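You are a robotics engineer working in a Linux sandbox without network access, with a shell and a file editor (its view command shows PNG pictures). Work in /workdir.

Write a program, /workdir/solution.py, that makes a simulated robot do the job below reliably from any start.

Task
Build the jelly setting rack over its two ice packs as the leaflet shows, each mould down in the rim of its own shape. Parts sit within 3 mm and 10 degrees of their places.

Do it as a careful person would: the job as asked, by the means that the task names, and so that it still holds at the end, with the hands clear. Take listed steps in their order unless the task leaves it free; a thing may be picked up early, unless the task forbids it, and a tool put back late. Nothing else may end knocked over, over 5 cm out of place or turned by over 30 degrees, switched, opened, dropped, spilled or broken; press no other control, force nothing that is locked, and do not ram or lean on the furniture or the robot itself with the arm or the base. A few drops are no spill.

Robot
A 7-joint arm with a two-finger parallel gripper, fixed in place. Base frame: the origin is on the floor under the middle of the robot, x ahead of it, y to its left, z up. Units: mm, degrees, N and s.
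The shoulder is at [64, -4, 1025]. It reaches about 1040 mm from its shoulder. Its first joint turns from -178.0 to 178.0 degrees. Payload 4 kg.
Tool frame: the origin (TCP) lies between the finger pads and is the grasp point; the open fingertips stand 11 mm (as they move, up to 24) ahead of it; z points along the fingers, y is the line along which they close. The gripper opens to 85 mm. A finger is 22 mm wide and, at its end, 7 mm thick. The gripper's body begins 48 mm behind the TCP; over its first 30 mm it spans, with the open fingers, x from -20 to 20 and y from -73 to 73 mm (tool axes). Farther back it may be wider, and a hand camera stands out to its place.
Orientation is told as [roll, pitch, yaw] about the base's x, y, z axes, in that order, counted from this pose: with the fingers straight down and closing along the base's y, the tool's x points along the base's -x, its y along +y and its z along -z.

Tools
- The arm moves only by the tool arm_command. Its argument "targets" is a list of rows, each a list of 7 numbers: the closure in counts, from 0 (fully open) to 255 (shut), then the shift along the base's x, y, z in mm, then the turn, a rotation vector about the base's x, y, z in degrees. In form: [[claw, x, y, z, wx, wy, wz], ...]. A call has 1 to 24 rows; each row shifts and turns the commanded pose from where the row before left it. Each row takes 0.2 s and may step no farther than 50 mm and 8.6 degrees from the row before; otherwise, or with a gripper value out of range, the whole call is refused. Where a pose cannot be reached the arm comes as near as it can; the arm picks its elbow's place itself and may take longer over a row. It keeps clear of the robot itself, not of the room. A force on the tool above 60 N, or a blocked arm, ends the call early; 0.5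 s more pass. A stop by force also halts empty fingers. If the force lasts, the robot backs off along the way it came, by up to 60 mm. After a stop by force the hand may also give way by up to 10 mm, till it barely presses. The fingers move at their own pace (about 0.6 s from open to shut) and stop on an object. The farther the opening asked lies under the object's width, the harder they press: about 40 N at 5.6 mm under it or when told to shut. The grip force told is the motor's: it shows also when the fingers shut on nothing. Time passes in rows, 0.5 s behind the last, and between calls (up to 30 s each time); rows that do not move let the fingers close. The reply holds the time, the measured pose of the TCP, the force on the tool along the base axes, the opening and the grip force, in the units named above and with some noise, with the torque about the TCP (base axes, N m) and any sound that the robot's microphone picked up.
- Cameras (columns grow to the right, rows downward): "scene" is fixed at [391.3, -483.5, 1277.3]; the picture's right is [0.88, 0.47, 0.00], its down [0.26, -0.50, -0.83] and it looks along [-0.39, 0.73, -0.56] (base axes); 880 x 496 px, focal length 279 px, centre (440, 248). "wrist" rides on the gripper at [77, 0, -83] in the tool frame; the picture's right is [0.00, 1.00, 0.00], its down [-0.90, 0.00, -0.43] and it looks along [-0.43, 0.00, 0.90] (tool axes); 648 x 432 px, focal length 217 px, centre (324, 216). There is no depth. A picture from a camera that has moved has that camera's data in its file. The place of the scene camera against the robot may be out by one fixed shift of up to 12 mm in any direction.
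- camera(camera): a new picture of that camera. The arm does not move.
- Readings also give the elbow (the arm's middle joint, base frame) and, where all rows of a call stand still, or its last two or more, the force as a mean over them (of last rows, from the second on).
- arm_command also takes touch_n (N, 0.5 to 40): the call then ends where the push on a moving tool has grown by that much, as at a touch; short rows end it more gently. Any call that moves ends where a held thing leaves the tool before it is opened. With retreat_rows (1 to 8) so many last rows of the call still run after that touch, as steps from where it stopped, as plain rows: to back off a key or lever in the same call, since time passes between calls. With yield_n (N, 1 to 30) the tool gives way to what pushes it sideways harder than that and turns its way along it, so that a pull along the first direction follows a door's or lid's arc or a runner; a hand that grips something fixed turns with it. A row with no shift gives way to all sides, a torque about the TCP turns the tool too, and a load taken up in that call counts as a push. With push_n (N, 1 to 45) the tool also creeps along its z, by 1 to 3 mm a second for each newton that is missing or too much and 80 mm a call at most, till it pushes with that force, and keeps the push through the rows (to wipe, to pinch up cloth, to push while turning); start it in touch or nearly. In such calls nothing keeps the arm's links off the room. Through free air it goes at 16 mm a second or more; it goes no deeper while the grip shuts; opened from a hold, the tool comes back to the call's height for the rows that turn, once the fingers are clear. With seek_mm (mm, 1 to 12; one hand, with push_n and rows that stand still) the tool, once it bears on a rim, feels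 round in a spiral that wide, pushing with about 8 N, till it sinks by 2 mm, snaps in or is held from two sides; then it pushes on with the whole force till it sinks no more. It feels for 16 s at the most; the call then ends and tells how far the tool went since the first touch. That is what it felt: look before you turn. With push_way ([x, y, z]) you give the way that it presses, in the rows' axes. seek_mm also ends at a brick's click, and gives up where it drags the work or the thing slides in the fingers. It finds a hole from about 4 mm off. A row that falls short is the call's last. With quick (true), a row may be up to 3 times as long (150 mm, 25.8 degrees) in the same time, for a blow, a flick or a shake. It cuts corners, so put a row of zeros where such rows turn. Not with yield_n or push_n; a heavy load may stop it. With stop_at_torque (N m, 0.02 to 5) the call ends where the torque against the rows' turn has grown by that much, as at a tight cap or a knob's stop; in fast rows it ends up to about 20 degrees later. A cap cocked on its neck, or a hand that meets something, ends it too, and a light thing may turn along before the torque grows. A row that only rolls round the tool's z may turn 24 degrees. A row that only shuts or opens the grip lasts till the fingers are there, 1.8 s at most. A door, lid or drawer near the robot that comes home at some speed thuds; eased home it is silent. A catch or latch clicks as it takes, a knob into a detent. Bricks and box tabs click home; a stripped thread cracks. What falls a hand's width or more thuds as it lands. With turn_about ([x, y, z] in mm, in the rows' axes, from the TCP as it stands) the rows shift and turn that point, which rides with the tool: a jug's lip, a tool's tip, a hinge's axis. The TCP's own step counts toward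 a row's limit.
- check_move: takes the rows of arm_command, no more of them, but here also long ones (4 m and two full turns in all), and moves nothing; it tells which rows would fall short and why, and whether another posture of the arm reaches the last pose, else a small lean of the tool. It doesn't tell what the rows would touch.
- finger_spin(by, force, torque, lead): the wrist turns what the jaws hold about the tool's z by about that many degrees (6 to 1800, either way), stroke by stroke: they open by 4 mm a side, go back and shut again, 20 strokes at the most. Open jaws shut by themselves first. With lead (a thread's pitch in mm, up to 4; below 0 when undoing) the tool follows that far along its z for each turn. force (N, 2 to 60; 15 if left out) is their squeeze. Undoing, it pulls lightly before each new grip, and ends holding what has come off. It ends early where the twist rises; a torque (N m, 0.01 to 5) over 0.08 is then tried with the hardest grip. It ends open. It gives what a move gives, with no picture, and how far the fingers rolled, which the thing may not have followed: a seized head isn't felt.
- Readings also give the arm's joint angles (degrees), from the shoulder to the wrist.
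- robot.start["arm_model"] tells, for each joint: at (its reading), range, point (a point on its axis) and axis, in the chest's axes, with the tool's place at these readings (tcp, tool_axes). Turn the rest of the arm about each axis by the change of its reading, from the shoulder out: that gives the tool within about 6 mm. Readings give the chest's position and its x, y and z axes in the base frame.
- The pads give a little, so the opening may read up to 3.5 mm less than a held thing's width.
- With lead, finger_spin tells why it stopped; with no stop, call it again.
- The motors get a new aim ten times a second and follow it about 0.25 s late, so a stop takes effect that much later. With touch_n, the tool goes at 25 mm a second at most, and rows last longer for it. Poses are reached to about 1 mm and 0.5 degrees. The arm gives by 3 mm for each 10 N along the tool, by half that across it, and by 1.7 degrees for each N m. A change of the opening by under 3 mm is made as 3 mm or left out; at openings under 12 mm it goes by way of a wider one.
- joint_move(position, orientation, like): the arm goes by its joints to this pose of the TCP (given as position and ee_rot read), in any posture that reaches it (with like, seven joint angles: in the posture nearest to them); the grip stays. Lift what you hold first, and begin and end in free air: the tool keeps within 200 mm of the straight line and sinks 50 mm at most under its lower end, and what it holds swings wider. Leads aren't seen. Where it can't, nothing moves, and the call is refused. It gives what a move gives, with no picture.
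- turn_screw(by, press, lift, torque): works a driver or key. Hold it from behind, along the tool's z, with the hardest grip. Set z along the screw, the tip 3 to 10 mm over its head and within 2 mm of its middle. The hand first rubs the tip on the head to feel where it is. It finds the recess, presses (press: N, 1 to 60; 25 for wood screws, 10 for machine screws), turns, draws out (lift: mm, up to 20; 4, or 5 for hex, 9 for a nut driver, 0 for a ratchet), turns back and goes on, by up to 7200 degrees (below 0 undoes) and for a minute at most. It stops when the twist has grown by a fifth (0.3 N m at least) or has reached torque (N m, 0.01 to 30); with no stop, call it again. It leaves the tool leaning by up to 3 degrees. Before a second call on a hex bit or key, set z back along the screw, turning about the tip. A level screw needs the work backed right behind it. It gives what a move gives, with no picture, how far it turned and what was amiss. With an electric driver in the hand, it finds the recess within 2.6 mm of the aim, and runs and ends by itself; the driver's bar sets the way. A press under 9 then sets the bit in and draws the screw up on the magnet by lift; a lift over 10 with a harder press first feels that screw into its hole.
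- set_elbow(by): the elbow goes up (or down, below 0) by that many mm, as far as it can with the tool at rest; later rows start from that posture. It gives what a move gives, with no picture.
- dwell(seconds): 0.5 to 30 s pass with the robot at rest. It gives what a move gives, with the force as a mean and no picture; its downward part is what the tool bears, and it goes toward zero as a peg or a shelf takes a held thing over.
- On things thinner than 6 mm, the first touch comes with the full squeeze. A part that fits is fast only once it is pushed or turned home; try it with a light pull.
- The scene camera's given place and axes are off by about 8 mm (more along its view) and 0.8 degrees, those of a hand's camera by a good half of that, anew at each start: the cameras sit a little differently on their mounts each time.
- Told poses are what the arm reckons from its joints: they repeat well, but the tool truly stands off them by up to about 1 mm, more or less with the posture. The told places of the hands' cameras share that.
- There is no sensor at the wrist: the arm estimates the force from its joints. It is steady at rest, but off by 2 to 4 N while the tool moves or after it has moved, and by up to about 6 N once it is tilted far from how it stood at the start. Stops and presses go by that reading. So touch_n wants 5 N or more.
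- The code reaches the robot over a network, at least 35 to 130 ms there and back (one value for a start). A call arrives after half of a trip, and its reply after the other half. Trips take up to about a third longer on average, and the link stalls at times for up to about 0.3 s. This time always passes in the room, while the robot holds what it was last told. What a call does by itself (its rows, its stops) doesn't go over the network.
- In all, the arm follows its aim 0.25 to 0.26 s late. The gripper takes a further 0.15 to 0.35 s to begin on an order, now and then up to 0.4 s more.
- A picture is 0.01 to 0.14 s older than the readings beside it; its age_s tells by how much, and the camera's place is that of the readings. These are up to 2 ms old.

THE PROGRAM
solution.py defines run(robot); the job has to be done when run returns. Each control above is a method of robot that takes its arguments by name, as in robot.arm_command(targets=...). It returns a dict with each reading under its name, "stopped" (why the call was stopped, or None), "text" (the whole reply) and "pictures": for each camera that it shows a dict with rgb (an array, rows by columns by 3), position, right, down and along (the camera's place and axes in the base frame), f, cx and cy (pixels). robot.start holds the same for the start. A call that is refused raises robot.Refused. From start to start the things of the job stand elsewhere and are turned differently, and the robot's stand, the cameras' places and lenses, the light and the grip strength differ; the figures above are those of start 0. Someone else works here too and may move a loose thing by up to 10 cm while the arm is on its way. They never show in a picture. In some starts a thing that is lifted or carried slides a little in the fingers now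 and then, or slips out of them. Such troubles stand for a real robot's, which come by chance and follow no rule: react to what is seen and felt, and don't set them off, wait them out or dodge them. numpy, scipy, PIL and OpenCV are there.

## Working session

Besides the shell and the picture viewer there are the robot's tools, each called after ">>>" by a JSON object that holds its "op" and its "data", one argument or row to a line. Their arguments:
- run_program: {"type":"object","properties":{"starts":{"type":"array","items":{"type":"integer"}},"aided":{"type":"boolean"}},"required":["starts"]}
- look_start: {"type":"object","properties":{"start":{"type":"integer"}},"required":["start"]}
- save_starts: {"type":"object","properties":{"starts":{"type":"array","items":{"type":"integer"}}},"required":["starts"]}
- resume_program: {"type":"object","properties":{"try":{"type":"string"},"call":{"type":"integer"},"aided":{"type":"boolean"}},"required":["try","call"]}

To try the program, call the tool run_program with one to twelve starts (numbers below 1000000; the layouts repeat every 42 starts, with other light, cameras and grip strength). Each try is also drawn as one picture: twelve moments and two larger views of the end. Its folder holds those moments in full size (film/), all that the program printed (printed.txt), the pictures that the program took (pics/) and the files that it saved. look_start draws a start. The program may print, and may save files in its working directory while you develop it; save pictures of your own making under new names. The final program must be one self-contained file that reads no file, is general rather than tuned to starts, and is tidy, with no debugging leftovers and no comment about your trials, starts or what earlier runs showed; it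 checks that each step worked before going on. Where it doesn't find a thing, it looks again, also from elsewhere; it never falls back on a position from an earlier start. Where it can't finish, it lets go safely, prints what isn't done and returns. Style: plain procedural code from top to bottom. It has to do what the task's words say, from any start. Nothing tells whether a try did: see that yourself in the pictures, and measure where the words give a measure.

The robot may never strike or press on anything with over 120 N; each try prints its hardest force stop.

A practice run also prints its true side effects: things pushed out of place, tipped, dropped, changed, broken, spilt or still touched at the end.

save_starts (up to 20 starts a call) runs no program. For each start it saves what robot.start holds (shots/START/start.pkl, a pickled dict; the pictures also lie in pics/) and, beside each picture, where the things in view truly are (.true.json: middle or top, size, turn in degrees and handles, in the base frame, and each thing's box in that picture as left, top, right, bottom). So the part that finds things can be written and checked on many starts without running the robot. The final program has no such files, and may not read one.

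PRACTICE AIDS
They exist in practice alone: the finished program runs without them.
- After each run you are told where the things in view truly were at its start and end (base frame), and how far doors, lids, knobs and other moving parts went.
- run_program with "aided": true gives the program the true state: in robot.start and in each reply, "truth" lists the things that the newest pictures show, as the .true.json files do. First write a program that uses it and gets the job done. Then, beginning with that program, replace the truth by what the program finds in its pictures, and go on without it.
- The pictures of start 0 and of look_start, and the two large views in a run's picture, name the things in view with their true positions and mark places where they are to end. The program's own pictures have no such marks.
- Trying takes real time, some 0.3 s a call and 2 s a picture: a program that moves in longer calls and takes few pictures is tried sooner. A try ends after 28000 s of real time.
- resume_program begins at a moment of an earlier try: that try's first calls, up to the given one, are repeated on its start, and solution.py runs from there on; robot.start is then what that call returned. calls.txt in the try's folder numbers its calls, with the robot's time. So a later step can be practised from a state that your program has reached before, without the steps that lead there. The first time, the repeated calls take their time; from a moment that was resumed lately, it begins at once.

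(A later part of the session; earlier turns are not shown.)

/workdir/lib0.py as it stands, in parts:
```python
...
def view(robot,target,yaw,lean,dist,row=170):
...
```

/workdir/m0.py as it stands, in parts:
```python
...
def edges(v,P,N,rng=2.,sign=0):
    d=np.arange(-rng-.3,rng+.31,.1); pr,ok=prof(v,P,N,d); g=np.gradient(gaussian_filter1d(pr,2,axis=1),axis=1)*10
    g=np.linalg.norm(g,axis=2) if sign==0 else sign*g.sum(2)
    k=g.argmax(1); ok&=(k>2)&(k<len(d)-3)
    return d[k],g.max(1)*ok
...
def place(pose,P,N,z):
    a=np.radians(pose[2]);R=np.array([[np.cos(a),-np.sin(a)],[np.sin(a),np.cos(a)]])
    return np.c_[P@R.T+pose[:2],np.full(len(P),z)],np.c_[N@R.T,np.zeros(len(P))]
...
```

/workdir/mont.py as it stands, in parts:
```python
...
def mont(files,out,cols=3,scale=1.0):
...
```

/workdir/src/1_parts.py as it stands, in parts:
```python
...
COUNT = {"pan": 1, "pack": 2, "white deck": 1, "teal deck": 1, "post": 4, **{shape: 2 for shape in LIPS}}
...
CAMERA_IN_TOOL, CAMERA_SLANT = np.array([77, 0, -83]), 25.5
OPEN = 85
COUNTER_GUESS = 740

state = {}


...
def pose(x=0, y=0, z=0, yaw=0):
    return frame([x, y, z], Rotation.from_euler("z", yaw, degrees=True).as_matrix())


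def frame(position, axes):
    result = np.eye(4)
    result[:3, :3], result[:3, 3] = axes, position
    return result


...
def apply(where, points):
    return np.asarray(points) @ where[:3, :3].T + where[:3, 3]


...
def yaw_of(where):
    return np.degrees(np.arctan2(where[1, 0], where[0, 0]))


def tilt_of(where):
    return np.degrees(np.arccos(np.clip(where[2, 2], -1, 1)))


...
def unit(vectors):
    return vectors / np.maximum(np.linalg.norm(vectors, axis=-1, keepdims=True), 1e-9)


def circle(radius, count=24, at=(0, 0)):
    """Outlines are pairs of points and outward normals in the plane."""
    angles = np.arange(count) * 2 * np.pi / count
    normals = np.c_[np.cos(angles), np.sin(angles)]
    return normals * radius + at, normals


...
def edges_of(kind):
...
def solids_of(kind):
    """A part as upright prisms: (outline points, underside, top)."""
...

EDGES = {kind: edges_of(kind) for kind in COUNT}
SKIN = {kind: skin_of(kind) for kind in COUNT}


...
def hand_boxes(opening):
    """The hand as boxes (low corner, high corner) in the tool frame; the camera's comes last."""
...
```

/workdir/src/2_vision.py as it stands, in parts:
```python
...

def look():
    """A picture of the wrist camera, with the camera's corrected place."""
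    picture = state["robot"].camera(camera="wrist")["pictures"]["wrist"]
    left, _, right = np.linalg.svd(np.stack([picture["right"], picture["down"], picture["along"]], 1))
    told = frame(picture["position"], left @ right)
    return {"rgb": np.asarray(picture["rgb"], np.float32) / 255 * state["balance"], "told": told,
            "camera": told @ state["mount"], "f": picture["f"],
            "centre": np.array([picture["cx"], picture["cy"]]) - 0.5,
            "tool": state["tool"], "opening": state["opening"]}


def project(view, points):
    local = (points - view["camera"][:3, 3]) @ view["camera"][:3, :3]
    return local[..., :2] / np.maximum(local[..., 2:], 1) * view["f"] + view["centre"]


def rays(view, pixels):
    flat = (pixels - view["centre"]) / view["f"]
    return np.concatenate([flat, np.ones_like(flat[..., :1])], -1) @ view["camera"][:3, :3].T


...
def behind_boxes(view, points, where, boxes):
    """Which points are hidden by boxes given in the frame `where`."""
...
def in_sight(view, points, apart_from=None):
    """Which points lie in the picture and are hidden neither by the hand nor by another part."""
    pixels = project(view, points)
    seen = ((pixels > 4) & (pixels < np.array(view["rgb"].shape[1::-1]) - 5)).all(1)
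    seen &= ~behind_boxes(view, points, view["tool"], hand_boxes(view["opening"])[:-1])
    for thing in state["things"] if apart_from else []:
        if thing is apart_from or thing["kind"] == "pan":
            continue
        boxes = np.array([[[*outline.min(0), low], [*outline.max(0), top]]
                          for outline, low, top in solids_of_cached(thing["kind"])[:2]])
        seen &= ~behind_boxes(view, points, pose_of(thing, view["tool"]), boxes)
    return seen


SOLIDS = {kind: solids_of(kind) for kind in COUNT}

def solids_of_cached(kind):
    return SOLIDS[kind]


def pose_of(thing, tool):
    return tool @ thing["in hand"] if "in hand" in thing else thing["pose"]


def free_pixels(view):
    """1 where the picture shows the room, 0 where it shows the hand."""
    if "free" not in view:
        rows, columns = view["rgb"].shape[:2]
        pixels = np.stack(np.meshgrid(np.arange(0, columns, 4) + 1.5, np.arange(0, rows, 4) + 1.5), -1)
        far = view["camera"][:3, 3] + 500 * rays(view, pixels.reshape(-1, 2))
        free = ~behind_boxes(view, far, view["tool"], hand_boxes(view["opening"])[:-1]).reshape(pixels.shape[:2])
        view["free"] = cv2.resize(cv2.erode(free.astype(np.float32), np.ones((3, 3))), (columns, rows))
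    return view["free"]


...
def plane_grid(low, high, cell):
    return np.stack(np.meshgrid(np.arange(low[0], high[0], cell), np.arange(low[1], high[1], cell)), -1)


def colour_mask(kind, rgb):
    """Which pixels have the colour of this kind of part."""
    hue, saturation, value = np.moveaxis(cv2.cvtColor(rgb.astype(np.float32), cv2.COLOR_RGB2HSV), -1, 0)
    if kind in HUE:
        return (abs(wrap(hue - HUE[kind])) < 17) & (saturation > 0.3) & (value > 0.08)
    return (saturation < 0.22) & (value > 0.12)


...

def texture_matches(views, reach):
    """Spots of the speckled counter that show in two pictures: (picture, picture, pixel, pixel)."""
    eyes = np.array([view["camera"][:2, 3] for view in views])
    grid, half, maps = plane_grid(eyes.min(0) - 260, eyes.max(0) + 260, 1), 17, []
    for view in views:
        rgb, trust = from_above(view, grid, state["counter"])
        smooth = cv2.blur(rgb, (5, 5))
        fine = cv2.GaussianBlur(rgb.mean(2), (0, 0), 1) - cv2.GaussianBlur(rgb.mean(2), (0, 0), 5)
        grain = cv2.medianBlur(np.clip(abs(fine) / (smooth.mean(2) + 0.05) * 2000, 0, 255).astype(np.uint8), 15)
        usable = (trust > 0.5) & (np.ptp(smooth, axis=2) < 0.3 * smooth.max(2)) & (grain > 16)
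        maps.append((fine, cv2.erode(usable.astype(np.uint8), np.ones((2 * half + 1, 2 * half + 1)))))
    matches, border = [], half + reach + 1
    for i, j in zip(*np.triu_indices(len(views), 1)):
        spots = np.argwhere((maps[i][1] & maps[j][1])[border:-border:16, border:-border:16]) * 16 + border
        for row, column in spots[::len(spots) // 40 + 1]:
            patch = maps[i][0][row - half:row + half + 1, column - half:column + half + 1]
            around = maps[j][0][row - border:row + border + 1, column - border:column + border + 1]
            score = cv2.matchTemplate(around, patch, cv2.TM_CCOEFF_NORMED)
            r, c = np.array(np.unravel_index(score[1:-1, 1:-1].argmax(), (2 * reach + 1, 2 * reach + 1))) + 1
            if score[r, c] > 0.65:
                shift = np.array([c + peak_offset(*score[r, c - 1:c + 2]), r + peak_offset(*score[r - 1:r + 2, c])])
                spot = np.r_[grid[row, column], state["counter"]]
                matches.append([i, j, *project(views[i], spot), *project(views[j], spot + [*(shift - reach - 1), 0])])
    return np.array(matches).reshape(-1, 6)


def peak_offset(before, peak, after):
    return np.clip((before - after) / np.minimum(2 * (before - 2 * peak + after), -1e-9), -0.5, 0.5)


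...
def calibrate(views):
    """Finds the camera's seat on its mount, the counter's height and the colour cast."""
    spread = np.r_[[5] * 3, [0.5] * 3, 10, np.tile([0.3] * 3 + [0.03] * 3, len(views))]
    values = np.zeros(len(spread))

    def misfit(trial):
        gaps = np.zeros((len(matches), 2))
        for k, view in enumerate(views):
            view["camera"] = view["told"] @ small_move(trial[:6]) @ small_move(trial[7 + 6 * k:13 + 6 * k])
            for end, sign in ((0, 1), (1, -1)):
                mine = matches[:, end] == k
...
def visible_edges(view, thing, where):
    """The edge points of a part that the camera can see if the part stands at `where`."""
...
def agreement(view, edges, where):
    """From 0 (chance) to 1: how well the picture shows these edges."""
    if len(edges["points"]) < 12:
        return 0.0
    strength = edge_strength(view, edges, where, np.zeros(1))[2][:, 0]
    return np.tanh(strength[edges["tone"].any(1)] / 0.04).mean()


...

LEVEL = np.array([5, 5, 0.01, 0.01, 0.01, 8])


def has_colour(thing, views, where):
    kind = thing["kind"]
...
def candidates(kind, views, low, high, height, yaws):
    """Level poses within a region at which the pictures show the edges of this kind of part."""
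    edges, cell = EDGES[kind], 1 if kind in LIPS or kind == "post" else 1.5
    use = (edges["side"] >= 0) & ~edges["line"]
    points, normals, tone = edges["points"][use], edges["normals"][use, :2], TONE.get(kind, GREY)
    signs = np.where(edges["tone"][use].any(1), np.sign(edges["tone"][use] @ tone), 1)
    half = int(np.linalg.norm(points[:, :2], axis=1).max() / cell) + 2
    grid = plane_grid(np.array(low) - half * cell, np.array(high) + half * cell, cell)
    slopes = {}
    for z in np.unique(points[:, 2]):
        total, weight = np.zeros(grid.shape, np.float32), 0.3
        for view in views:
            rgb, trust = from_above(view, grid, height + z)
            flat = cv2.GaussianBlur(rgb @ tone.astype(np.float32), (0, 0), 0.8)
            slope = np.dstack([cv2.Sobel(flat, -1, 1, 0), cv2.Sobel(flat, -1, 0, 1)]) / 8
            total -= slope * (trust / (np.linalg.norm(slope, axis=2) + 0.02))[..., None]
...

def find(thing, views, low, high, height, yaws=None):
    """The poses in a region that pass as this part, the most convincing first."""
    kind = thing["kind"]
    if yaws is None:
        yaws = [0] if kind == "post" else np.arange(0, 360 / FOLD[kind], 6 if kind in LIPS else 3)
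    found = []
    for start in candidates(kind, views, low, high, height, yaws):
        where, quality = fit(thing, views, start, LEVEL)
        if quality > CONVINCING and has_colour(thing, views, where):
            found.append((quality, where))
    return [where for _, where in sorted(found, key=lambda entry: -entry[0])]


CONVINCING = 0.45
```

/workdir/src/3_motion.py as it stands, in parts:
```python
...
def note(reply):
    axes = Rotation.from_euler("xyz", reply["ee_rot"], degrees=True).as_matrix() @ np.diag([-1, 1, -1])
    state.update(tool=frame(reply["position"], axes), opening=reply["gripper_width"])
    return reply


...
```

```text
shoulder); short by 107.0 mm and 0.0 degrees; no clear posture reaches the last pose from here)', 'truth': [{'name': 'ice pan', 'centre': [691.0, 180.0, 759.0], 'size': [234.0, 149.0, 38.0], 'yaw': -84.0, 'tilt': 0, 'foot_top_z': [740.0, 778.0]}, {'name': 'flat ice pack', 'centre': [508.0, 259.0, 753.0], 'size': [50.0, 75.0, 20.0], 'yaw': -87.0, 'tilt': 0, 'foot_top_z': [743.0, 763.0]}, {'name': 'flat ice pack', 'centre': [512.0, 183.0, 753.0], 'size': [50.0, 75.0, 20.0], 'yaw': -87.0, 'tilt': 0, 'foot_top_z': [743.0, 763.0]}, {'name': 'mould deck', 'centre': [572.0, 465.0, 761.0], 'size': [220.0, 135.0, 36.0], 'yaw': -90.0, 'tilt': 0, 'foot_top_z': [743.0, 779.0]}, {'name': 'deep heart mould', 'centre': [616.0, -91.0, 755.0], 'size': [44.0, 36.0, 24.0], 'yaw': -85.0, 'tilt': 0, 'foot_top_z': [743.0, 767.0]}, {'name': 'deep heart mould', 'centre': [542.0, -97.0, 755.0], 'size': [44.0, 36.0, 24.0], 'yaw': -85.0, 'tilt': 0, 'foot_top_z': [743.0, 767.0]}, {'name': 'deep star mould', 'centre': [555.0, -246.0, 755.0], 'size': [46.0, 44.0, 24.0], 'yaw': -85.0, 'tilt': 0, 'foot_top_z': [743.0, 767.0]}, {'name': 'deep star mould',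 'centre': [691.0, -84.0, 755.0], 'size': [46.0, 44.0, 24.0], 'yaw': -85.0, 'tilt': 0, 'foot_top_z': [743.0, 767.0]}, {'name': 'deep leaf mould', 'centre': [702.0, -234.0, 755.0], 'size': [51.0, 36.0, 24.0], 'yaw': -85.0, 'tilt': 0, 'foot_top_z': [743.0, 767.0]}, {'name': 'deep leaf mould', 'centre': [628.0, -240.0, 755.0], 'size': [51.0, 36.0, 24.0], 'yaw': -85.0, 'tilt': 0, 'foot_top_z': [743.0, 767.0]}, {'name': 'mould deck', 'centre': [728.0, 464.0, 761.0], 'size': [220.0, 135.0, 36.0], 'yaw': -90.0, 'tilt': 0, 'foot_top_z': [743.0, 779.0]}, {'name': 'deep square mould', 'centre': [771.0, -153.0, 755.0], 'size': [38.0, 38.0, 24.0], 'yaw': -85.0, 'tilt': 0, 'foot_top_z': [743.0, 767.0]}, {'name': 'deep square mould', 'centre': [696.0, -159.0, 755.0], 'size': [38.0, 38.0, 24.0], 'yaw': -85.0, 'tilt': 0, 'foot_top_z': [743.0, 767.0]}, {'name': 'deep triangle mould', 'centre': [551.0, -171.0, 755.0], 'size': [43.0, 39.0, 24.0], 'yaw': -85.0, 'tilt': 0, 'foot_top_z': [743.0, 767.0]}, {'name': 'deep triangle mould', 'centre': [769.0, -78.0, 755.0], 'size': [43.0, 39.0, 24.0], 'yaw': -85.0, 'tilt': 0, 'foot_top_z': [743.0, 767.0]}, {'name': 'deep hexagon mould', 'centre': [621.0, -165.0, 755.0], 'size': [39.0, 44.0, 24.0], 'yaw': -85.0, 'tilt': 0, 'foot_top_z': [743.0, 767.0]}], 'pictures': {}}
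real seconds 24.46307873725891 cpu 1.745526857

start 18: the program ran to its end; ended at 41 s after 19 calls; force stops 0; side effects: none; picture: runs/006_start18/film.png
truly, at the start (base frame, mm): ice pan middle [749.0, 204.0, 759.0], turned -99.0 degrees; flat ice pack middle [559.0, 318.0, 753.0], turned -95.0 degrees; flat ice pack middle [552.0, 242.0, 753.0], turned -95.0 degrees; mould deck middle [541.0, 524.0, 761.0], turned -91.0 degrees; deep heart mould middle [633.0, -30.0, 755.0], turned -87.0 degrees; deep heart mould middle [558.0, -34.0, 755.0], turned -87.0 degrees; deep star mould middle [565.0, -184.0, 755.0], turned -87.0 degrees; deep star mould middle [708.0, -27.0, 755.0], turned -87.0 degrees; deep leaf mould middle [713.0, -177.0, 755.0], turned -87.0 degrees; deep leaf mould middle [638.0, -180.0, 755.0], turned -87.0 degrees; mould deck middle [697.0, 521.0, 761.0], turned -91.0 degrees; deep square mould middle [784.0, -98.0, 755.0], turned -87.0 degrees; deep square mould middle [710.0, -102.0, 755.0], turned -87.0 degrees; deep triangle mould middle [564.0, -108.0, 755.0], turned -87.0 degrees; deep triangle mould middle [785.0, -23.0, 755.0], turned -87.0 degrees; deep hexagon mould middle [635.0, -105.0, 755.0], turned -87.0 degrees
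truly, at the end (base frame, mm): ice pan middle [749.0, 204.0, 759.0], turned -99.0 degrees; flat ice pack middle [559.0, 318.0, 753.0], turned -95.0 degrees; flat ice pack middle [552.0, 242.0, 753.0], turned -95.0 degrees; mould deck middle [541.0, 524.0, 761.0], turned -91.0 degrees; deep leaf mould middle [713.0, -177.0, 755.0], turned -87.0 degrees; mould deck middle [697.0, 521.0, 761.0], turned -91.0 degrees; deep square mould middle [784.0, -98.0, 755.0], turned -87.0 degrees; deep square mould middle [710.0, -102.0, 755.0], turned -87.0 degrees; deep triangle mould middle [785.0, -23.0, 755.0], turned -87.0 degrees; deep hexagon mould middle [788.0, -173.0, 755.0], turned -87.0 degrees; rack leg middle [526.0, 172.0, 778.0], turned -95.0 degrees; rack leg middle [566.0, 169.0, 778.0], turned -95.0 degrees; rack leg middle [522.0, 130.0, 778.0], turned -95.0 degrees; rack leg middle [562.0, 127.0, 778.0], turned -95.0 degrees; deck tray middle [619.0, 523.0, 748.0], turned -91.0 degrees; ice tray middle [551.0, 230.0, 748.0], turned -95.0 degrees
 shoulder); short by 106.0 mm and 0.0 degrees; no clear posture reaches the last pose from here)', 'truth': [{'name': 'ice pan', 'centre': [749.0, 204.0, 759.0], 'size': [234.0, 149.0, 38.0], 'yaw': -99.0, 'tilt': 0, 'foot_top_z': [740.0, 778.0]}, {'name': 'flat ice pack', 'centre': [559.0, 318.0, 753.0], 'size': [50.0, 75.0, 20.0], 'yaw': -95.0, 'tilt': 0, 'foot_top_z': [743.0, 763.0]}, {'name': 'flat ice pack', 'centre': [552.0, 242.0, 753.0], 'size': [50.0, 75.0, 20.0], 'yaw': -95.0, 'tilt': 0, 'foot_top_z': [743.0, 763.0]}, {'name': 'mould deck', 'centre': [541.0, 524.0, 761.0], 'size': [220.0, 135.0, 36.0], 'yaw': -91.0, 'tilt': 0, 'foot_top_z': [743.0, 779.0]}, {'name': 'deep heart mould', 'centre': [633.0, -30.0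, 755.0], 'size': [44.0, 36.0, 24.0], 'yaw': -87.0, 'tilt': 0, 'foot_top_z': [743.0, 767.0]}, {'name': 'deep heart mould', 'centre': [558.0, -34.0, 755.0], 'size': [44.0, 36.0, 24.0], 'yaw': -87.0, 'tilt': 0, 'foot_top_z': [743.0, 767.0]}, {'name': 'deep star mould', 'centre': [565.0, -184.0, 755.0], 'size': [46.0, 44.0, 24.0], 'yaw': -87.0, 'tilt': 0, 'foot_top_z': [743.0, 767.0]}, {'name': 'deep star mould', 'centre': [708.0, -27.0, 755.0], 'size': [46.0, 44.0, 24.0], 'yaw': -87.0, 'tilt': 0, 'foot_top_z': [743.0, 767.0]}, {'name': 'deep leaf mould', 'centre': [713.0, -177.0, 755.0], 'size': [51.0, 36.0, 24.0], 'yaw': -87.0, 'tilt': 0, 'foot_top_z': [743.0, 767.0]}, {'name': 'deep leaf mould', 'centre': [638.0, -180.0, 755.0], 'size': [51.0, 36.0, 24.0], 'yaw': -87.0, 'tilt': 0, 'foot_top_z': [743.0, 767.0]}, {'name': 'mould deck', 'centre': [697.0, 521.0, 761.0], 'size': [220.0, 135.0, 36.0], 'yaw': -91.0, 'tilt': 0, 'foot_top_z': [743.0, 779.0]}, {'name': 'deep square mould', 'centre': [784.0, -98.0, 755.0], 'size': [38.0, 38.0, 24.0], 'yaw': -87.0, 'tilt': 0, 'foot_top_z': [743.0, 767.0]}, {'name': 'deep square mould', 'centre': [710.0, -102.0, 755.0], 'size': [38.0, 38.0, 24.0], 'yaw': -87.0, 'tilt': 0, 'foot_top_z': [743.0, 767.0]}, {'name': 'deep triangle mould', 'centre': [564.0, -108.0, 755.0], 'size': [43.0, 39.0, 24.0], 'yaw': -87.0, 'tilt': 0, 'foot_top_z': [743.0, 767.0]}, {'name': 'deep triangle mould', 'centre': [785.0, -23.0, 755.0], 'size': [43.0, 39.0, 24.0], 'yaw': -87.0, 'tilt': 0, 'foot_top_z': [743.0, 767.0]}, {'name': 'deep hexagon mould', 'centre': [635.0, -105.0, 755.0], 'size': [39.0, 44.0, 24.0], 'yaw': -87.0, 'tilt': 0, 'foot_top_z': [743.0, 767.0]}], 'pictures': {}}
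real seconds 24.08975863456726 cpu 1.771597518
```

```bash
cd /workdir && cat > off.py <<'E'
import pickle,sys,glob,time,json
import numpy as np
np.set_printoptions(suppress=True,linewidth=200,precision=2)
exec(''.join(open(f).read() for f in sorted(glob.glob('/workdir/src/[0-9]_*.py'))))
from mont import mont
def oldview(r):
    p=r['pictures']['wrist']
    l,_,rr=np.linalg.svd(np.stack([p['right'],p['down'],p['along']],1)); told=frame(p['position'],l@rr)
    s,c=np.sin(np.radians(25.53)),np.cos(np.radians(25.53))
    nom=frame(CAMERA_IN_TOOL,np.array([[0,1,0],[-c,0,-s],[-s,0,c]]).T)
    return dict(rgb=p['rgb'].astype(np.float32)/255*state['balance'],told=told,camera=told@state['mount'],f=p['f'],centre=np.array([p['cx'],p['cy']])-.5,tool=told@np.linalg.inv(nom),opening=r['state']['gripper_width'] if 'state' in r else 85)
def load(run,raw=False):
    d=glob.glob('/workdir/runs/'+run)[0]
    m=pickle.load(open(d+'/meta.pkl','rb'))
    files=[f for f in sorted(glob.glob(d+'/pics/*_wrist.png'),key=lambda f:int(f.split('/')[-1].split('_')[0])) if not f.endswith('/000_wrist.png')]
    assert len(files)==len(m['views']),(len(files),len(m['views']))
    state.clear()
    if raw: state.update(balance=np.ones(3,np.float32),mount=np.eye(4),counter=740,things=[])
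    else: state.update(m['state'])
    for v,f in zip(m['views'],files):
        v['file']=f; v['rgb']=cv2.imread(f)[:,:,::-1].astype(np.float32)/255*state['balance']
        if raw: v['camera']=v['told']
    return m['views']
def overlay(view,items,box=None,s=3):
    im=np.clip(view['rgb'][:,:,::-1]*255,0,255).astype(np.uint8)
    x0,y0,x1,y1=box or (0,0,648,432)
    im=cv2.resize(im[y0:y1,x0:x1],None,fx=s,fy=s,interpolation=cv2.INTER_CUBIC)
    for th,w in items:
        e=visible_edges(view,th,w)
        for q in project(view,apply(w,e['points'])):
            cv2.circle(im,tuple(np.rint(((q-[x0,y0]+.5)*s-.5)*16).astype(int)),14,(0,0,255) if th['kind'] not in('heart','hexagon') else (0,255,0),-1,cv2.LINE_AA,4)
    return im
def sp(w): return '(%.1f %.1f %.1f y%.1f t%.1f)'%(*w[:3,3],yaw_of(w),tilt_of(w))
state.update(balance=np.ones(3,np.float32),mount=np.eye(4),counter=740,things=[])
E
cat mont.py; head -12 runs/006_start9/printed.txt | cut -c1-300; grep -o "^{'.*'truth'" runs/006_start9/printed.txt | cut -c1-700
python3 - <<'E'
import sys; sys.path.insert(0,'/workdir')
from off import *
ims=[]
for s in (0,1,2,3,5,7,9,10,12,14,16,18):
    v=load(f'006_start{s}',True); ims.append(v[3]['file'])
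mont(ims,'/workdir/view/a.png',3,0.8)
E
```

```text
import sys,cv2,numpy as np
def mont(files,out,cols=3,scale=1.0):
    ims=[cv2.imread(f) if isinstance(f,str) else f for f in files]
    ims=[cv2.resize(i,None,fx=scale,fy=scale,interpolation=cv2.INTER_AREA if scale<1 else cv2.INTER_CUBIC) for i in ims]
    h=max(i.shape[0] for i in ims);w=max(i.shape[1] for i in ims)
    rows=(len(ims)+cols-1)//cols
    M=np.zeros((rows*h,cols*w,3),np.uint8)
    for k,i in enumerate(ims):
        M[k//cols*h:k//cols*h+i.shape[0],k%cols*w:k%cols*w+i.shape[1]]=i
    cv2.imwrite(out,M)
if __name__=='__main__':
    mont(sys.argv[4:],sys.argv[1],int(sys.argv[2]),float(sys.argv[3]))
False [ 0.2 -0.5 -0.4] [ 0.1 -0.1  0.1] 425.63814809150057
False [0.2 0.4 0.7] [-0.2 -0.1  0.2] 450.50777030370654
False [ 0.1 -0.2 -0.3] [-0.1  0.  -0.2] 416.86149138515094
False [-0.9 -0.2  0.3] [-0.  -0.4  0.1] 537.2144949821835
False [ 0.3 -0.  -0.6] [-0.   0.1  0.1] 539.6500798422853
False [0.3 0.6 0.8] [-0.1  0.2  0. ] 544.0425981305748
False [-0.5 -0.7 -0.4] [-0.2  0.2  0. ] 719.5990833727301
False [ 0.9  0.5 -0.1] [0. 0. 0.] 702.5077959241459
{'stopped': None, 'text': 'would fall short: row 1, 2 (row 1: joint 4 at its end (1 is at the shoulder); short by 107.0 mm and 0.0 degrees; no clear posture reaches the last pose from here)', 'would fall short': 'row 1, 2 (row 1: joint 4 at its end (1 is at the shoulder); short by 107.0 mm and 0.0 d
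real seconds 20.95635199546814 cpu 1.323874377
{'stopped': None, 'text': 'would fall short: row 1, 2 (row 1: joint 4 at its end (1 is at the shoulder); short by 107.0 mm and 0.0 degrees; no clear posture reaches the last pose from here)', 'would fall short': 'row 1, 2 (row 1: joint 4 at its end (1 is at the shoulder); short by 107.0 mm and 0.0 degrees; no clear posture reaches the last pose from here)', 'truth'
```

View /workdir/view/a.png

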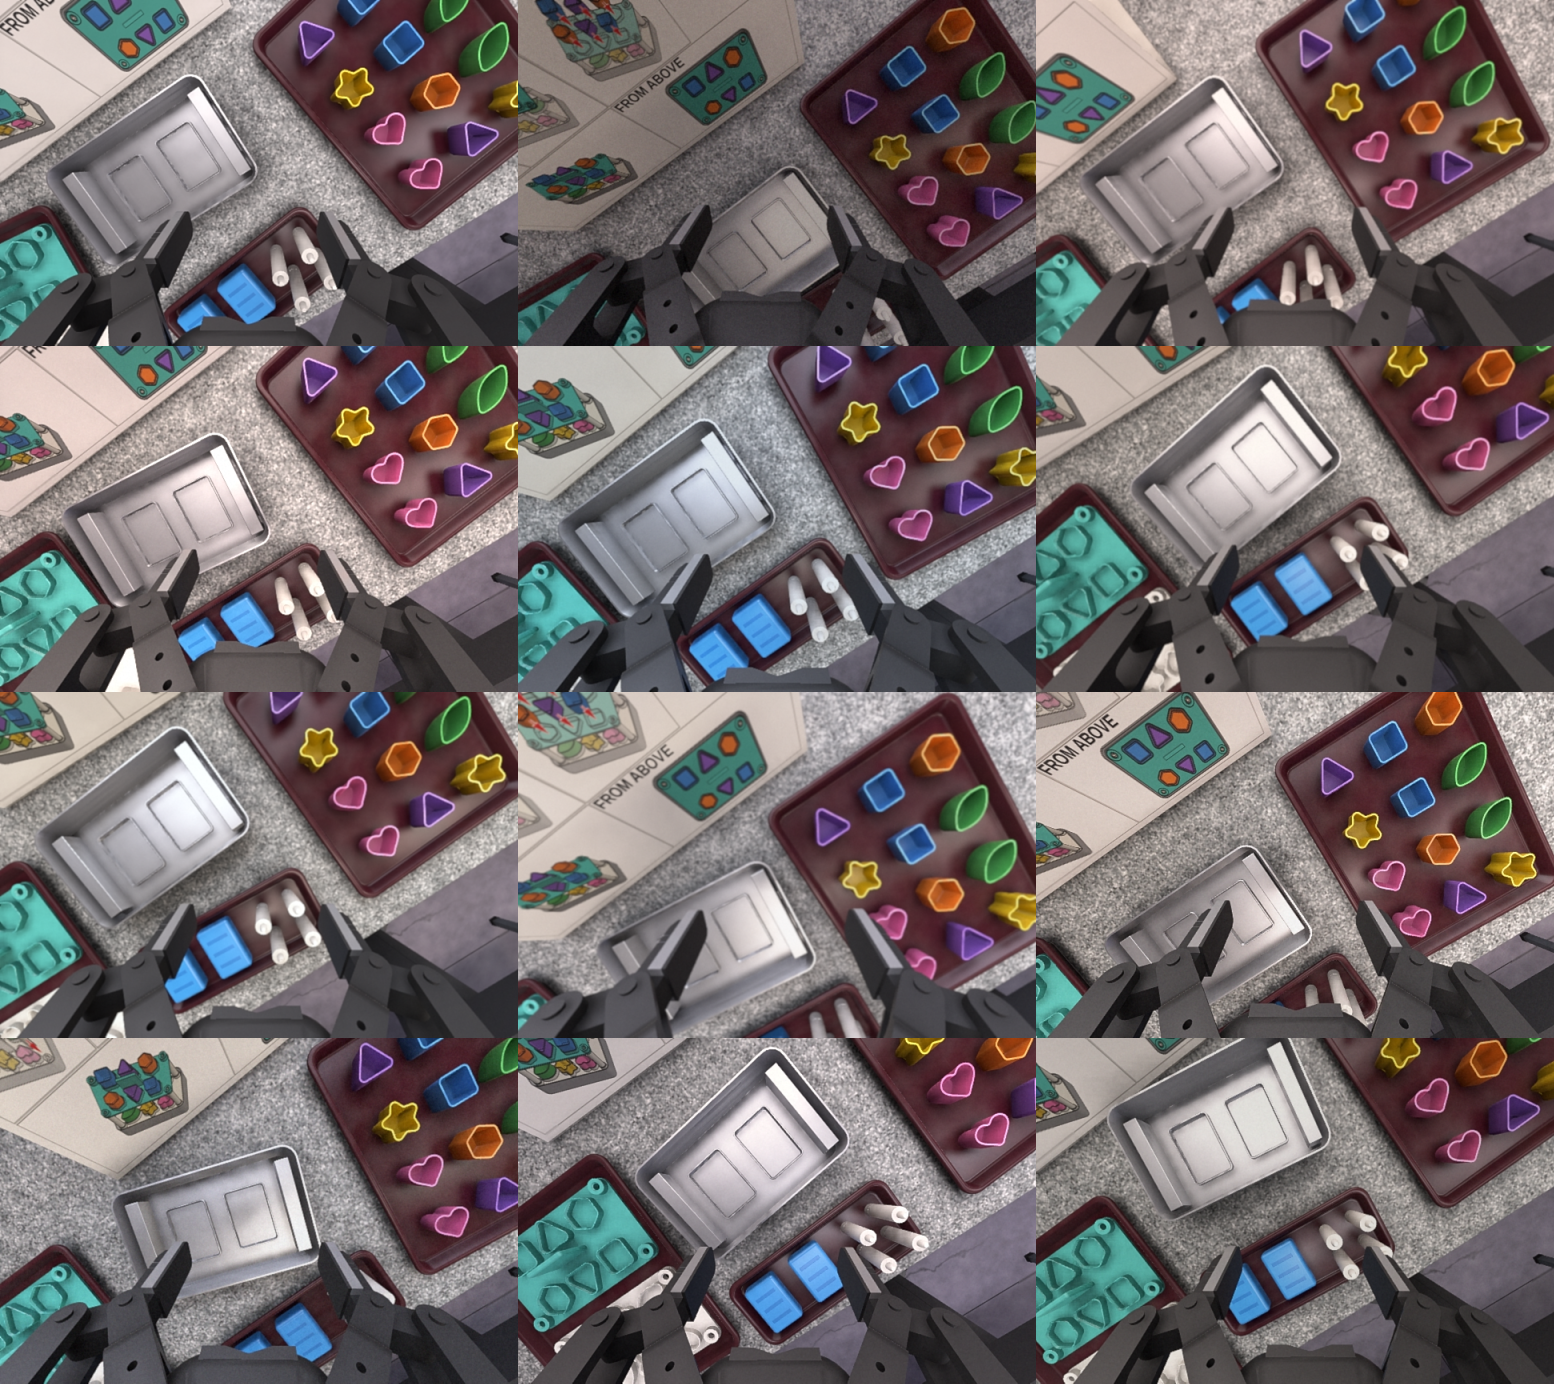

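```bash
cd /workdir && cat > t1.py <<'E'
from off import *
out={}
for s in (0,1,2,3,5,7,9,10,12,14,16,18):
    v=load(f'006_start{s}',True)
    rel=np.linalg.inv(v[0]['tool'])@v[0]['told']
    t=time.time(); 
    try: calibrate(v)
    except Setback as e: print(e)
    print(s,'f',v[0]['f'],rel[:3,3],'mount',state['mount'][:3,3],Rotation.from_matrix(state['mount'][:3,:3]).as_rotvec(degrees=True),'z %.1f'%state['counter'],state['balance'],'%.1fs'%(time.time()-t))
    out[s]=(dict(state),[x['camera'] for x in v])
pickle.dump(out,open('cal_all.pkl','wb'))
E
python3 t1.py
```

```text
0 f 217.1 [ 77.3    0.25 -83.25] mount [ 4.01 -3.61  1.48] [ 0.5  -0.46  0.08] z 739.0 [0.98 1.01 1.01] 15.9s
1 f 217.1 [ 77.2    0.3  -83.17] mount [ 6.88 -1.45 -9.99] [ 0.16 -0.46 -0.24] z 741.5 [0.96 1.02 1.02] 15.3s
2 f 217.1 [ 76.67   0.   -83.24] mount [ 2.2  -3.4  -6.11] [-0.21 -0.22 -0.12] z 739.9 [0.94 1.02 1.05] 13.8s
3 f 217.1 [ 76.06  -0.49 -82.96] mount [ 0.3  -1.24 -5.25] [-0.8   0.   -0.33] z 740.7 [0.95 1.01 1.04] 12.5s
5 f 217.1 [ 77.3    0.25 -83.25] mount [ 0.34 -0.67  7.99] [ 0.23 -0.14  0.15] z 738.7 [1.03 1.   0.97] 14.3s
7 f 217.1 [ 76.57   0.1  -83.44] mount [-2.36  4.08 -2.05] [ 0.31 -0.4  -0.24] z 739.4 [0.96 1.01 1.04] 14.2s
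9 f 217.1 [ 77.28   0.04 -83.27] mount [ 0.25 -4.93  0.68] [ 0.34  0.26 -0.1 ] z 737.4 [0.98 1.   1.02] 12.1s
10 f 217.1 [ 76.28  -0.23 -83.52] mount [ 0.67 -4.92 12.88] [0.11 0.14 0.25] z 740.0 [0.98 1.   1.01] 11.8s
12 f 217.1 [ 76.39  -0.18 -83.  ] mount [-0.99 -3.47  0.85] [-0.38  0.55 -0.31] z 739.8 [0.96 1.01 1.04] 13.4s
14 f 217.1 [ 77.02   0.26 -83.17] mount [3.69 0.43 2.71] [-0.42 -0.3  -0.14] z 740.4 [1.   1.01 0.99] 16.2s
16 f 217.1 [ 76.62  -0.41 -83.17] mount [ 0.47 -3.04 -1.01] [ 0.07  0.06 -0.09] z 739.6 [0.98 1.02 1.  ] 15.1s
18 f 217.1 [ 77.53  -0.35 -83.05] mount [-5.35 -3.52 -1.93] [-0.34  0.09 -0.1 ] z 739.6 [0.97 1.   1.03] 12.3s
```

```bash
cd /workdir && python3 - <<'E'
import re
s=open('src/2_vision.py').read()
a=s.index('def look():'); b=s.index('def project(')
s=s[:a]+'''def told_camera(picture):
    left, _, right = np.linalg.svd(np.stack([picture["right"], picture["down"], picture["along"]], 1))
    return frame(picture["position"], left @ right)


def look():
    """A picture of the wrist camera, with the camera's corrected place."""
    picture = state["robot"].camera(camera="wrist")["pictures"]["wrist"]
    told = told_camera(picture)
    state["tool"] = told @ state["tool from camera"]
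    return {"rgb": np.asarray(picture["rgb"], np.float32) / 255 * state["balance"], "told": told,
            "camera": told @ state["mount"], "f": picture["f"],
            "centre": np.array([picture["cx"], picture["cy"]]) - 0.5,
            "tool": state["tool"], "opening": state["opening"]}


'''+s[b:]
a=s.index('SOLIDS = {kind'); b=s.index('def pose_of(')
s=s[:a]+s[b:]
s=s.replace('solids_of_cached(thing["kind"])','SOLIDS[thing["kind"]]')
a=s.index('def free_pixels('); b=s.index('def colour_mask(')
s=s[:a]+'''def trust_of(view):
    """From 0 to 1 for each pixel: it shows the room, not the hand, and steeply from above."""
    if "trust" not in view:
        rows, columns = view["rgb"].shape[:2]
        pixels = np.stack(np.meshgrid(np.arange(0, columns, 4) + 1.5, np.arange(0, rows, 4) + 1.5), -1)
        ways = unit(rays(view, pixels.reshape(-1, 2)))
        hidden = behind_boxes(view, view["camera"][:3, 3] + 500 * ways, view["tool"], hand_boxes(view["opening"])[:-1])
        trust = (~hidden * np.clip(-4 * ways[:, 2] - 2, 0, 1)).reshape(pixels.shape[:2]).astype(np.float32)
        view["trust"] = cv2.resize(cv2.erode(trust, np.ones((3, 3)), borderValue=0), (columns, rows))
    return view["trust"]


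def from_above(view, low, high, cell, height):
    """The picture and its trust laid onto a level plane, in cells from `low` to `high`."""
    lens = np.array([[view["f"], 0, view["centre"][0]], [0, view["f"], view["centre"][1]], [0, 0, 1]])
    plane = np.array([[cell, 0, low[0]], [0, cell, low[1]], [0, 0, height], [0, 0, 1]])
    warp = lens @ np.linalg.inv(view["camera"])[:3] @ plane
    size = [int(count) for count in (np.asarray(high) - low) / cell]
    rgb, trust = (cv2.warpPerspective(image, warp, size, flags=cv2.INTER_LINEAR | cv2.WARP_INVERSE_MAP)
                  for image in (view["rgb"], trust_of(view)))
    return rgb, trust * (warp[2, 0] * np.arange(size[0]) + warp[2, 1] * np.arange(size[1])[:, None] + warp[2, 2] > 0)


'''+s[b:]
a=s.index('def texture_matches('); b=s.index('def peak_offset(')
s=s[:a]+'''def texture_matches(views, reach):
    """Spots of the speckled counter that show in two pictures: (picture, picture, pixel, pixel)."""
    eyes = np.array([view["camera"][:2, 3] for view in views])
    low, high, half, maps = eyes.min(0) - 260, eyes.max(0) + 260, 17, []
    for view in views:
        rgb, trust = from_above(view, low, high, 1, state["counter"])
        grey, saturation = cv2.cvtColor(rgb, cv2.COLOR_RGB2GRAY), cv2.cvtColor(rgb, cv2.COLOR_RGB2HSV)[..., 1]
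        coarse = cv2.blur(grey, (15, 15))
        fine = cv2.GaussianBlur(grey, (0, 0), 1) - coarse
        grain = cv2.medianBlur(cv2.convertScaleAbs(fine / (coarse + 0.05), alpha=2000), 15)
        usable = (trust > 0.5) & (cv2.blur(saturation, (5, 5)) < 0.3) & (grain > 16)
        maps.append((fine, cv2.erode(usable.astype(np.uint8), np.ones((2 * half + 1, 2 * half + 1)))))
    matches, border = [], half + reach + 1
    for i, j in zip(*np.triu_indices(len(views), 1)):
        spots = np.argwhere((maps[i][1] & maps[j][1])[border:-border:16, border:-border:16]) * 16 + border
        for row, column in spots[::len(spots) // 40 + 1]:
            patch = maps[i][0][row - half:row + half + 1, column - half:column + half + 1]
            around = maps[j][0][row - border:row + border + 1, column - border:column + border + 1]
            score = cv2.matchTemplate(around, patch, cv2.TM_CCOEFF_NORMED)
            r, c = np.array(np.unravel_index(score[1:-1, 1:-1].argmax(), (2 * reach + 1, 2 * reach + 1))) + 1
            if score[r, c] > 0.65:
                shift = np.array([c + peak_offset(*score[r, c - 1:c + 2]), r + peak_offset(*score[r - 1:r + 2, c])])
                spot = np.r_[low + [column, row], state["counter"]]
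                matches.append([i, j, *project(views[i], spot), *project(views[j], spot + [*(shift - reach - 1), 0])])
    return np.array(matches).reshape(-1, 6)


'''+s[b:]
s=s.replace("spread = np.r_[[5] * 3, [0.5] * 3, 10,","spread = np.r_[[8] * 3, [0.5] * 3, 5,")
a=s.index('    grid = plane_grid(np.array(low) - half'); b=s.index('def find(')
s=s[:a]+'''    low, high, slopes = np.array(low) - half * cell, np.array(high) + half * cell, {}
    for z in np.unique(points[:, 2]):
        total, weight = 0, 0.3
        for view in views:
            rgb, trust = from_above(view, low, high, cell, height + z)
            flat = cv2.GaussianBlur(cv2.transform(rgb, tone[None]), (0, 0), 0.8)
            slope = [cv2.Sobel(flat, -1, *way, scale=-1 / 8) for way in ((1, 0), (0, 1))]
            total = total + np.array(slope) * (trust / (cv2.magnitude(*slope) + 0.02))
            weight = weight + trust
        slopes[z] = cv2.merge(list(total / weight))
    scores = []
    for yaw in yaws:
        spin, score = pose(yaw=yaw)[:2, :2], 0
        cells = np.rint(points[:, :2] @ spin.T / cell).astype(int) + half
        for z, slope in slopes.items():
            kernel, mine = np.zeros((2 * half + 1, 2 * half + 1, 2), np.float32), points[:, 2] == z
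            np.add.at(kernel, (cells[mine, 1], cells[mine, 0]), (normals @ spin.T * signs[:, None])[mine])
            score = score + cv2.matchTemplate(slope, kernel, cv2.TM_CCORR) / len(points)
        scores.append(score)
    best, best_yaw = np.max(scores, 0), np.asarray(yaws)[np.argmax(scores, 0)]
    peaks = np.argwhere((best > 0.12) & (best >= cv2.dilate(best, np.ones((13, 13)))))
    peaks = sorted(peaks, key=lambda peak: -best[tuple(peak)])[:3 * COUNT[kind] + 2]
    state["scores"] = [best[tuple(peak)] for peak in peaks]  #DBG
    return [pose(*(low + (peak[::-1] + half) * cell), height, best_yaw[tuple(peak)]) for peak in peaks]


'''+s[b:]
s=s.replace('''    if len(edges["points"]) < 12:
        return 0.0
    strength''','''    if edges["tone"].any(1).sum() < 8:
        return 0.0
    strength''')
s=s.replace("\n\nCONVINCING = 0.45\n","").replace("LEVEL = np.array([5, 5, 0.01, 0.01, 0.01, 8])\n\n\n","")
open('src/2_vision.py','w').write(s)
p=open('src/1_parts.py').read()
p=p.replace('EDGES = {kind: edges_of(kind) for kind in COUNT}\n','EDGES = {kind: edges_of(kind) for kind in COUNT}\nSOLIDS = {kind: solids_of(kind) for kind in COUNT}\n')
p=p.replace('COUNTER_GUESS = 740\n','COUNTER_GUESS = 740\nCONVINCING = 0.45\nLEVEL = np.array([5, 5, 0.01, 0.01, 0.01, 8])\n')
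open('src/1_parts.py','w').write(p)
E
python3 t1.py; python3 - <<'E'
import sys; sys.path.insert(0,'/workdir')
from off import *
for s in range(0,20,3):
    st=pickle.load(open(f'/workdir/shots/{s}/start.pkl','rb')); note(st)
    rel=np.linalg.inv(state['tool'])@told_camera(st['pictures']['wrist'])
    print(rel[:3,3],Rotation.from_matrix(rel[:3,:3]).as_euler('zyx',degrees=True))
E
```

```text
0 f 217.1 [ 77.3    0.25 -83.25] mount [ 4.   -3.61  1.5 ] [ 0.5  -0.45  0.08] z 739.0 [0.98 1.01 1.02] 8.3s
1 f 217.1 [ 77.2    0.3  -83.17] mount [  6.87  -1.45 -10.21] [ 0.15 -0.45 -0.24] z 741.7 [0.96 1.02 1.02] 6.2s
2 f 217.1 [ 76.67   0.   -83.24] mount [ 2.15 -3.37 -6.1 ] [-0.21 -0.21 -0.12] z 739.9 [0.94 1.02 1.05] 5.7s
3 f 217.1 [ 76.06  -0.49 -82.96] mount [ 0.29 -1.26 -5.31] [-0.81  0.   -0.32] z 740.8 [0.95 1.01 1.05] 5.1s
5 f 217.1 [ 77.3    0.25 -83.25] mount [ 0.38 -0.7   8.14] [ 0.23 -0.15  0.15] z 738.5 [1.03 1.   0.97] 5.3s
7 f 217.1 [ 76.57   0.1  -83.44] mount [-2.39  4.16 -2.16] [ 0.32 -0.4  -0.24] z 739.5 [0.96 1.01 1.04] 5.3s
9 f 217.1 [ 77.28   0.04 -83.27] mount [ 0.29 -4.95  0.7 ] [ 0.34  0.25 -0.11] z 737.4 [0.98 1.   1.02] 5.6s
10 f 217.1 [ 76.28  -0.23 -83.52] mount [ 0.67 -5.02 13.12] [0.1  0.14 0.25] z 739.7 [0.98 1.01 1.01] 6.2s
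12 f 217.1 [ 76.39  -0.18 -83.  ] mount [-0.94 -3.45  0.83] [-0.38  0.54 -0.31] z 739.8 [0.96 1.01 1.03] 6.4s
14 f 217.1 [ 77.02   0.26 -83.17] mount [3.7  0.4  2.71] [-0.43 -0.31 -0.14] z 740.4 [1.   1.01 1.  ] 5.7s
16 f 217.1 [ 76.62  -0.41 -83.17] mount [ 0.45 -3.04 -1.08] [ 0.07  0.06 -0.09] z 739.6 [0.98 1.01 1.  ] 7.0s
18 f 217.1 [ 77.53  -0.35 -83.05] mount [-5.35 -3.51 -2.  ] [-0.34  0.09 -0.1 ] z 739.6 [0.97 1.   1.03] 6.7s
[ 76.9   -0.57 -83.1 ] [ 89.96 -25.56  -0.06]
[ 76.84   0.3  -82.87] [ 89.97 -25.54  -0.03]
[ 77.    0.3 -82.9] [ 89.97 -25.55  -0.09]
[ 76.6   -0.39 -83.  ] [ 89.9  -25.51  -0.  ]
[ 76.46   0.57 -82.83] [ 90.06 -25.55   0.02]
[ 77.2  -0.1 -83.1] [ 89.95 -25.66  -0.02]
[ 76.46  -0.6  -83.03] [ 90.05 -25.47   0.06]
```

```bash
cd /workdir && python3 - <<'E'
import sys; sys.path.insert(0,'/workdir')
from off import *
for s in (0,3):
    v=load(f'006_start{s}',True)
    for x in v:
        rel=np.linalg.inv(x['tool'])@x['told']; print(s,rel[:3,3],Rotation.from_matrix(rel[:3,:3]).as_euler('zyx',degrees=True), x['tool'][:3,:3]@(rel[:3,3]-[77,0,-83]))
L=pickle.load(open('runs/005_start6/log.pkl','rb'))
for r in L[:14]:
    note(r['state']); rel=np.linalg.inv(state['tool'])@told_camera(r['pictures']['wrist']); print(rel[:3,3],Rotation.from_matrix(rel[:3,:3]).as_euler('zyx',degrees=True))
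print(L[0].keys(), L[0]['text'])
E
sed -n 11,36p runs/005_start6/printed.txt | cut -c1-150
```

```text
0 [ 77.3    0.25 -83.25] [ 89.86 -25.49  -0.02] [-0.14 -0.33  0.29]
0 [ 76.75   0.6  -83.02] [ 90.04 -25.46   0.04] [-0.23 -0.6  -0.09]
0 [ 76.11   0.1  -83.09] [ 89.96 -25.38   0.1 ] [-0.14 -0.88 -0.09]
0 [ 77.65  -0.04 -83.82] [ 90.11 -25.58   0.04] [ 0.29 -0.16  1.  ]
0 [ 76.33  -0.12 -82.78] [ 89.98 -25.52  -0.01] [ 0.16 -0.64 -0.27]
0 [ 76.57   0.04 -83.31] [ 89.9  -25.5    0.06] [-0.49 -0.18  0.07]
0 [ 76.66  -0.14 -82.73] [ 89.89 -25.58   0.07] [-0.22  0.23 -0.33]
0 [ 76.5    0.68 -82.7 ] [ 90.03 -25.48  -0.  ] [ 0.43 -0.63 -0.48]
3 [ 76.06  -0.49 -82.96] [ 89.98 -25.5    0.05] [ 0.15  1.04 -0.17]
3 [ 77.33  -0.23 -83.3 ] [ 90.03 -25.36   0.02] [0.17 0.23 0.41]
3 [ 77.45   0.12 -83.01] [ 90.09 -25.49   0.01] [0.23 0.39 0.1 ]
3 [ 76.04  -0.38 -82.9 ] [ 89.91 -25.47   0.07] [-0.5   0.81 -0.42]
3 [ 77.06   0.32 -83.14] [ 90.02 -25.45  -0.05] [0.27 0.18 0.14]
3 [ 77.    -0.55 -83.08] [ 89.98 -25.41  -0.  ] [-0.17  0.52  0.07]
3 [ 77.43  -0.55 -84.01] [ 90.03 -25.45   0.07] [0.42 0.44 1.07]
3 [ 77.29  -0.36 -82.86] [ 90.02 -25.45  -0.07] [-0.15  0.45 -0.  ]
[ 76.7   -0.26 -82.8 ] [ 90.06 -25.45   0.1 ]
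[ 76.15  -0.45 -83.07] [ 89.92 -25.39  -0.  ]
[ 76.6   -0.15 -83.1 ] [ 90.04 -25.37   0.05]
[ 76.55  -0.1  -83.17] [ 90.03 -25.42   0.04]
[ 76.66  -0.06 -82.83] [ 90.05 -25.41   0.11]
[ 76.86  -0.16 -83.03] [ 90.05 -25.39   0.1 ]
[ 76.86  -0.35 -83.14] [ 90.05 -25.37   0.07]
[ 76.46   0.54 -83.08] [ 90.08 -25.52   0.12]
[ 76.48   0.18 -83.49] [ 90.03 -25.54   0.14]
[ 76.63   0.05 -83.34] [ 90.04 -25.53   0.15]
[ 76.71  -0.22 -83.12] [ 90.01 -25.5    0.16]
[ 76.52   0.27 -82.96] [ 90.02 -25.54   0.15]
[ 76.66  -0.38 -82.94] [ 90.   -25.35   0.04]
[ 76.71  -0.18 -83.24] [ 89.97 -25.42   0.04]
dict_keys(['stopped', 'text', 'taken', 'truth', 'pictures', 'state']) taken
chest axes: [[1.0, 0.0, 0.0], [0.0, 1.0, 0.0], [0.0, 0.0, 1.0]]
go [ 500. -250.  900.] reach 539 err [-0.7  0.5  0.8] [-0.1  0.1  0. ] None [0.6, -1.2, 0.0] 85.2 [-27.7, 34.1, 3.1, 87.1, -1.9, 58.9, 31.2]
a [499.3, -249.5, 900.8] [0.1, -0.1, 180.0] [0.6, -1.2, 0.0] 85.2 0.1 None 9.7
dwell [499.3, -249.5, 900.8] [0.1, -0.1, 179.9] [0.6, -1.2, 0.0] 85.2 0.0 None 11.2
zero [499.4, -249.7, 900.8] [0.1, 0.0, 180.0] [0.4, -1.4, -0.2] 85.2 0.0 None 12.8
[0.3, 0, 0] [499.6, -249.9, 900.7] [0.1, 0.0, 180.0] [0.2, -1.0, 0.3] 85.2 0.1 None 13.5
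[0.3, 0, 0] [500.7, -250.2, 901.2] [0.1, 0.0, 179.9] [1.8, -1.5, 0.2] 85.2 0.0 None 14.3
[0.3, 0, 0] [500.5, -250.1, 900.9] [0.1, -0.1, 179.9] [1.5, -1.7, -0.2] 85.2 0.1 None 15.0
[-0.3, 0, 0] [500.5, -250.1, 901.0] [0.1, 0.0, 179.9] [1.5, -1.7, -0.2] 85.2 0.0 None 15.8
[-0.3, 0, 0] [499.2, -249.9, 900.8] [0.1, -0.1, 179.9] [1.3, -2.0, 0.3] 85.2 0.1 None 16.6
[0, 0.5, 0] [500.1, -249.8, 900.5] [0.1, -0.1, 179.9] [0.4, -2.0, 0.3] 85.2 0.2 None 17.3
[0, 0.5, 0] [500.2, -248.8, 900.5] [0.1, -0.1, 180.0] [0.1, -1.4, 0.5] 85.2 0.0 None 18.1
[0, -0.5, 0] [500.1, -249.9, 900.8] [0.1, 0.0, 179.9] [-0.3, -1.3, -0.1] 85.2 0.2 None 18.8
[0, 0, 0.5] [500.0, -249.8, 900.5] [0.1, -0.1, 179.9] [-0.3, -1.3, -0.1] 85.2 0.1 None 19.6
[0, 0, -0.5] [500.0, -249.7, 900.6] [0.1, -0.1, 179.9] [-0.3, -1.3, -0.1] 85.2 0.0 None 20.4
[0, 0, -0.5] [500.0, -249.8, 900.6] [0.1, -0.1, 179.9] [-0.3, -1.3, -0.1] 85.2 0.0 None 21.1
w[0.2, 0, 0] [500.0, -249.7, 900.6] [0.1, -0.1, 179.9] [-0.3, -1.3, -0.1] 85.2 0.2 None 21.9
w[-0.2, 0, 0] [500.0, -249.8, 900.6] [0.1, -0.1, 179.9] [-0.4, -1.3, -0.1] 85.2 0.1 None 22.6
w[0, 0.2, 0] [500.0, -249.7, 900.6] [0.1, -0.1, 179.9] [-0.3, -1.2, -0.1] 85.2 0.0 None 23.4
w[0, 0, 0.2] [500.0, -249.8, 900.6] [0.1, -0.1, 179.9] [-0.4, -1.2, -0.2] 85.2 0.2 None 24.2
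w[0, 0, 0.2] [500.0, -249.8, 900.6] [0.1, -0.1, 179.9] [-0.3, -1.3, -0.2] 85.2 0.1 None 24.9
w[0, 0, -0.2] [500.0, -249.8, 900.6] [0.1, -0.1, 179.9] [-0.3, -1.2, -0.2] 85.2 0.0 None 25.7
24x [499.3, -247.8, 899.7] [0.1, -0.1, 179.9] [0.5, -0.5, 0.0] 85.2 0.0 None 31.1
exact [ 420 -250  800] [420.3, -250.0, 799.8] [0.1, -0.1, 180.0] [-0.3, -1.8, 0.5] 85.2 0.0 None 34.5
grip 0 [420.3, -250.0, 799.8] [0.1, 0.0, 180.0] [-0.3, -1.9, 0.6] 85.2 0.1 None 35.3
touch [419.6, -250.1, 750.5] [0.0, -0.1, 180.0] [-1.1, -0.5, 1.7] 85.2 0.4 stopped in row 12: the force on the tool changed by as much as was asked; t
```

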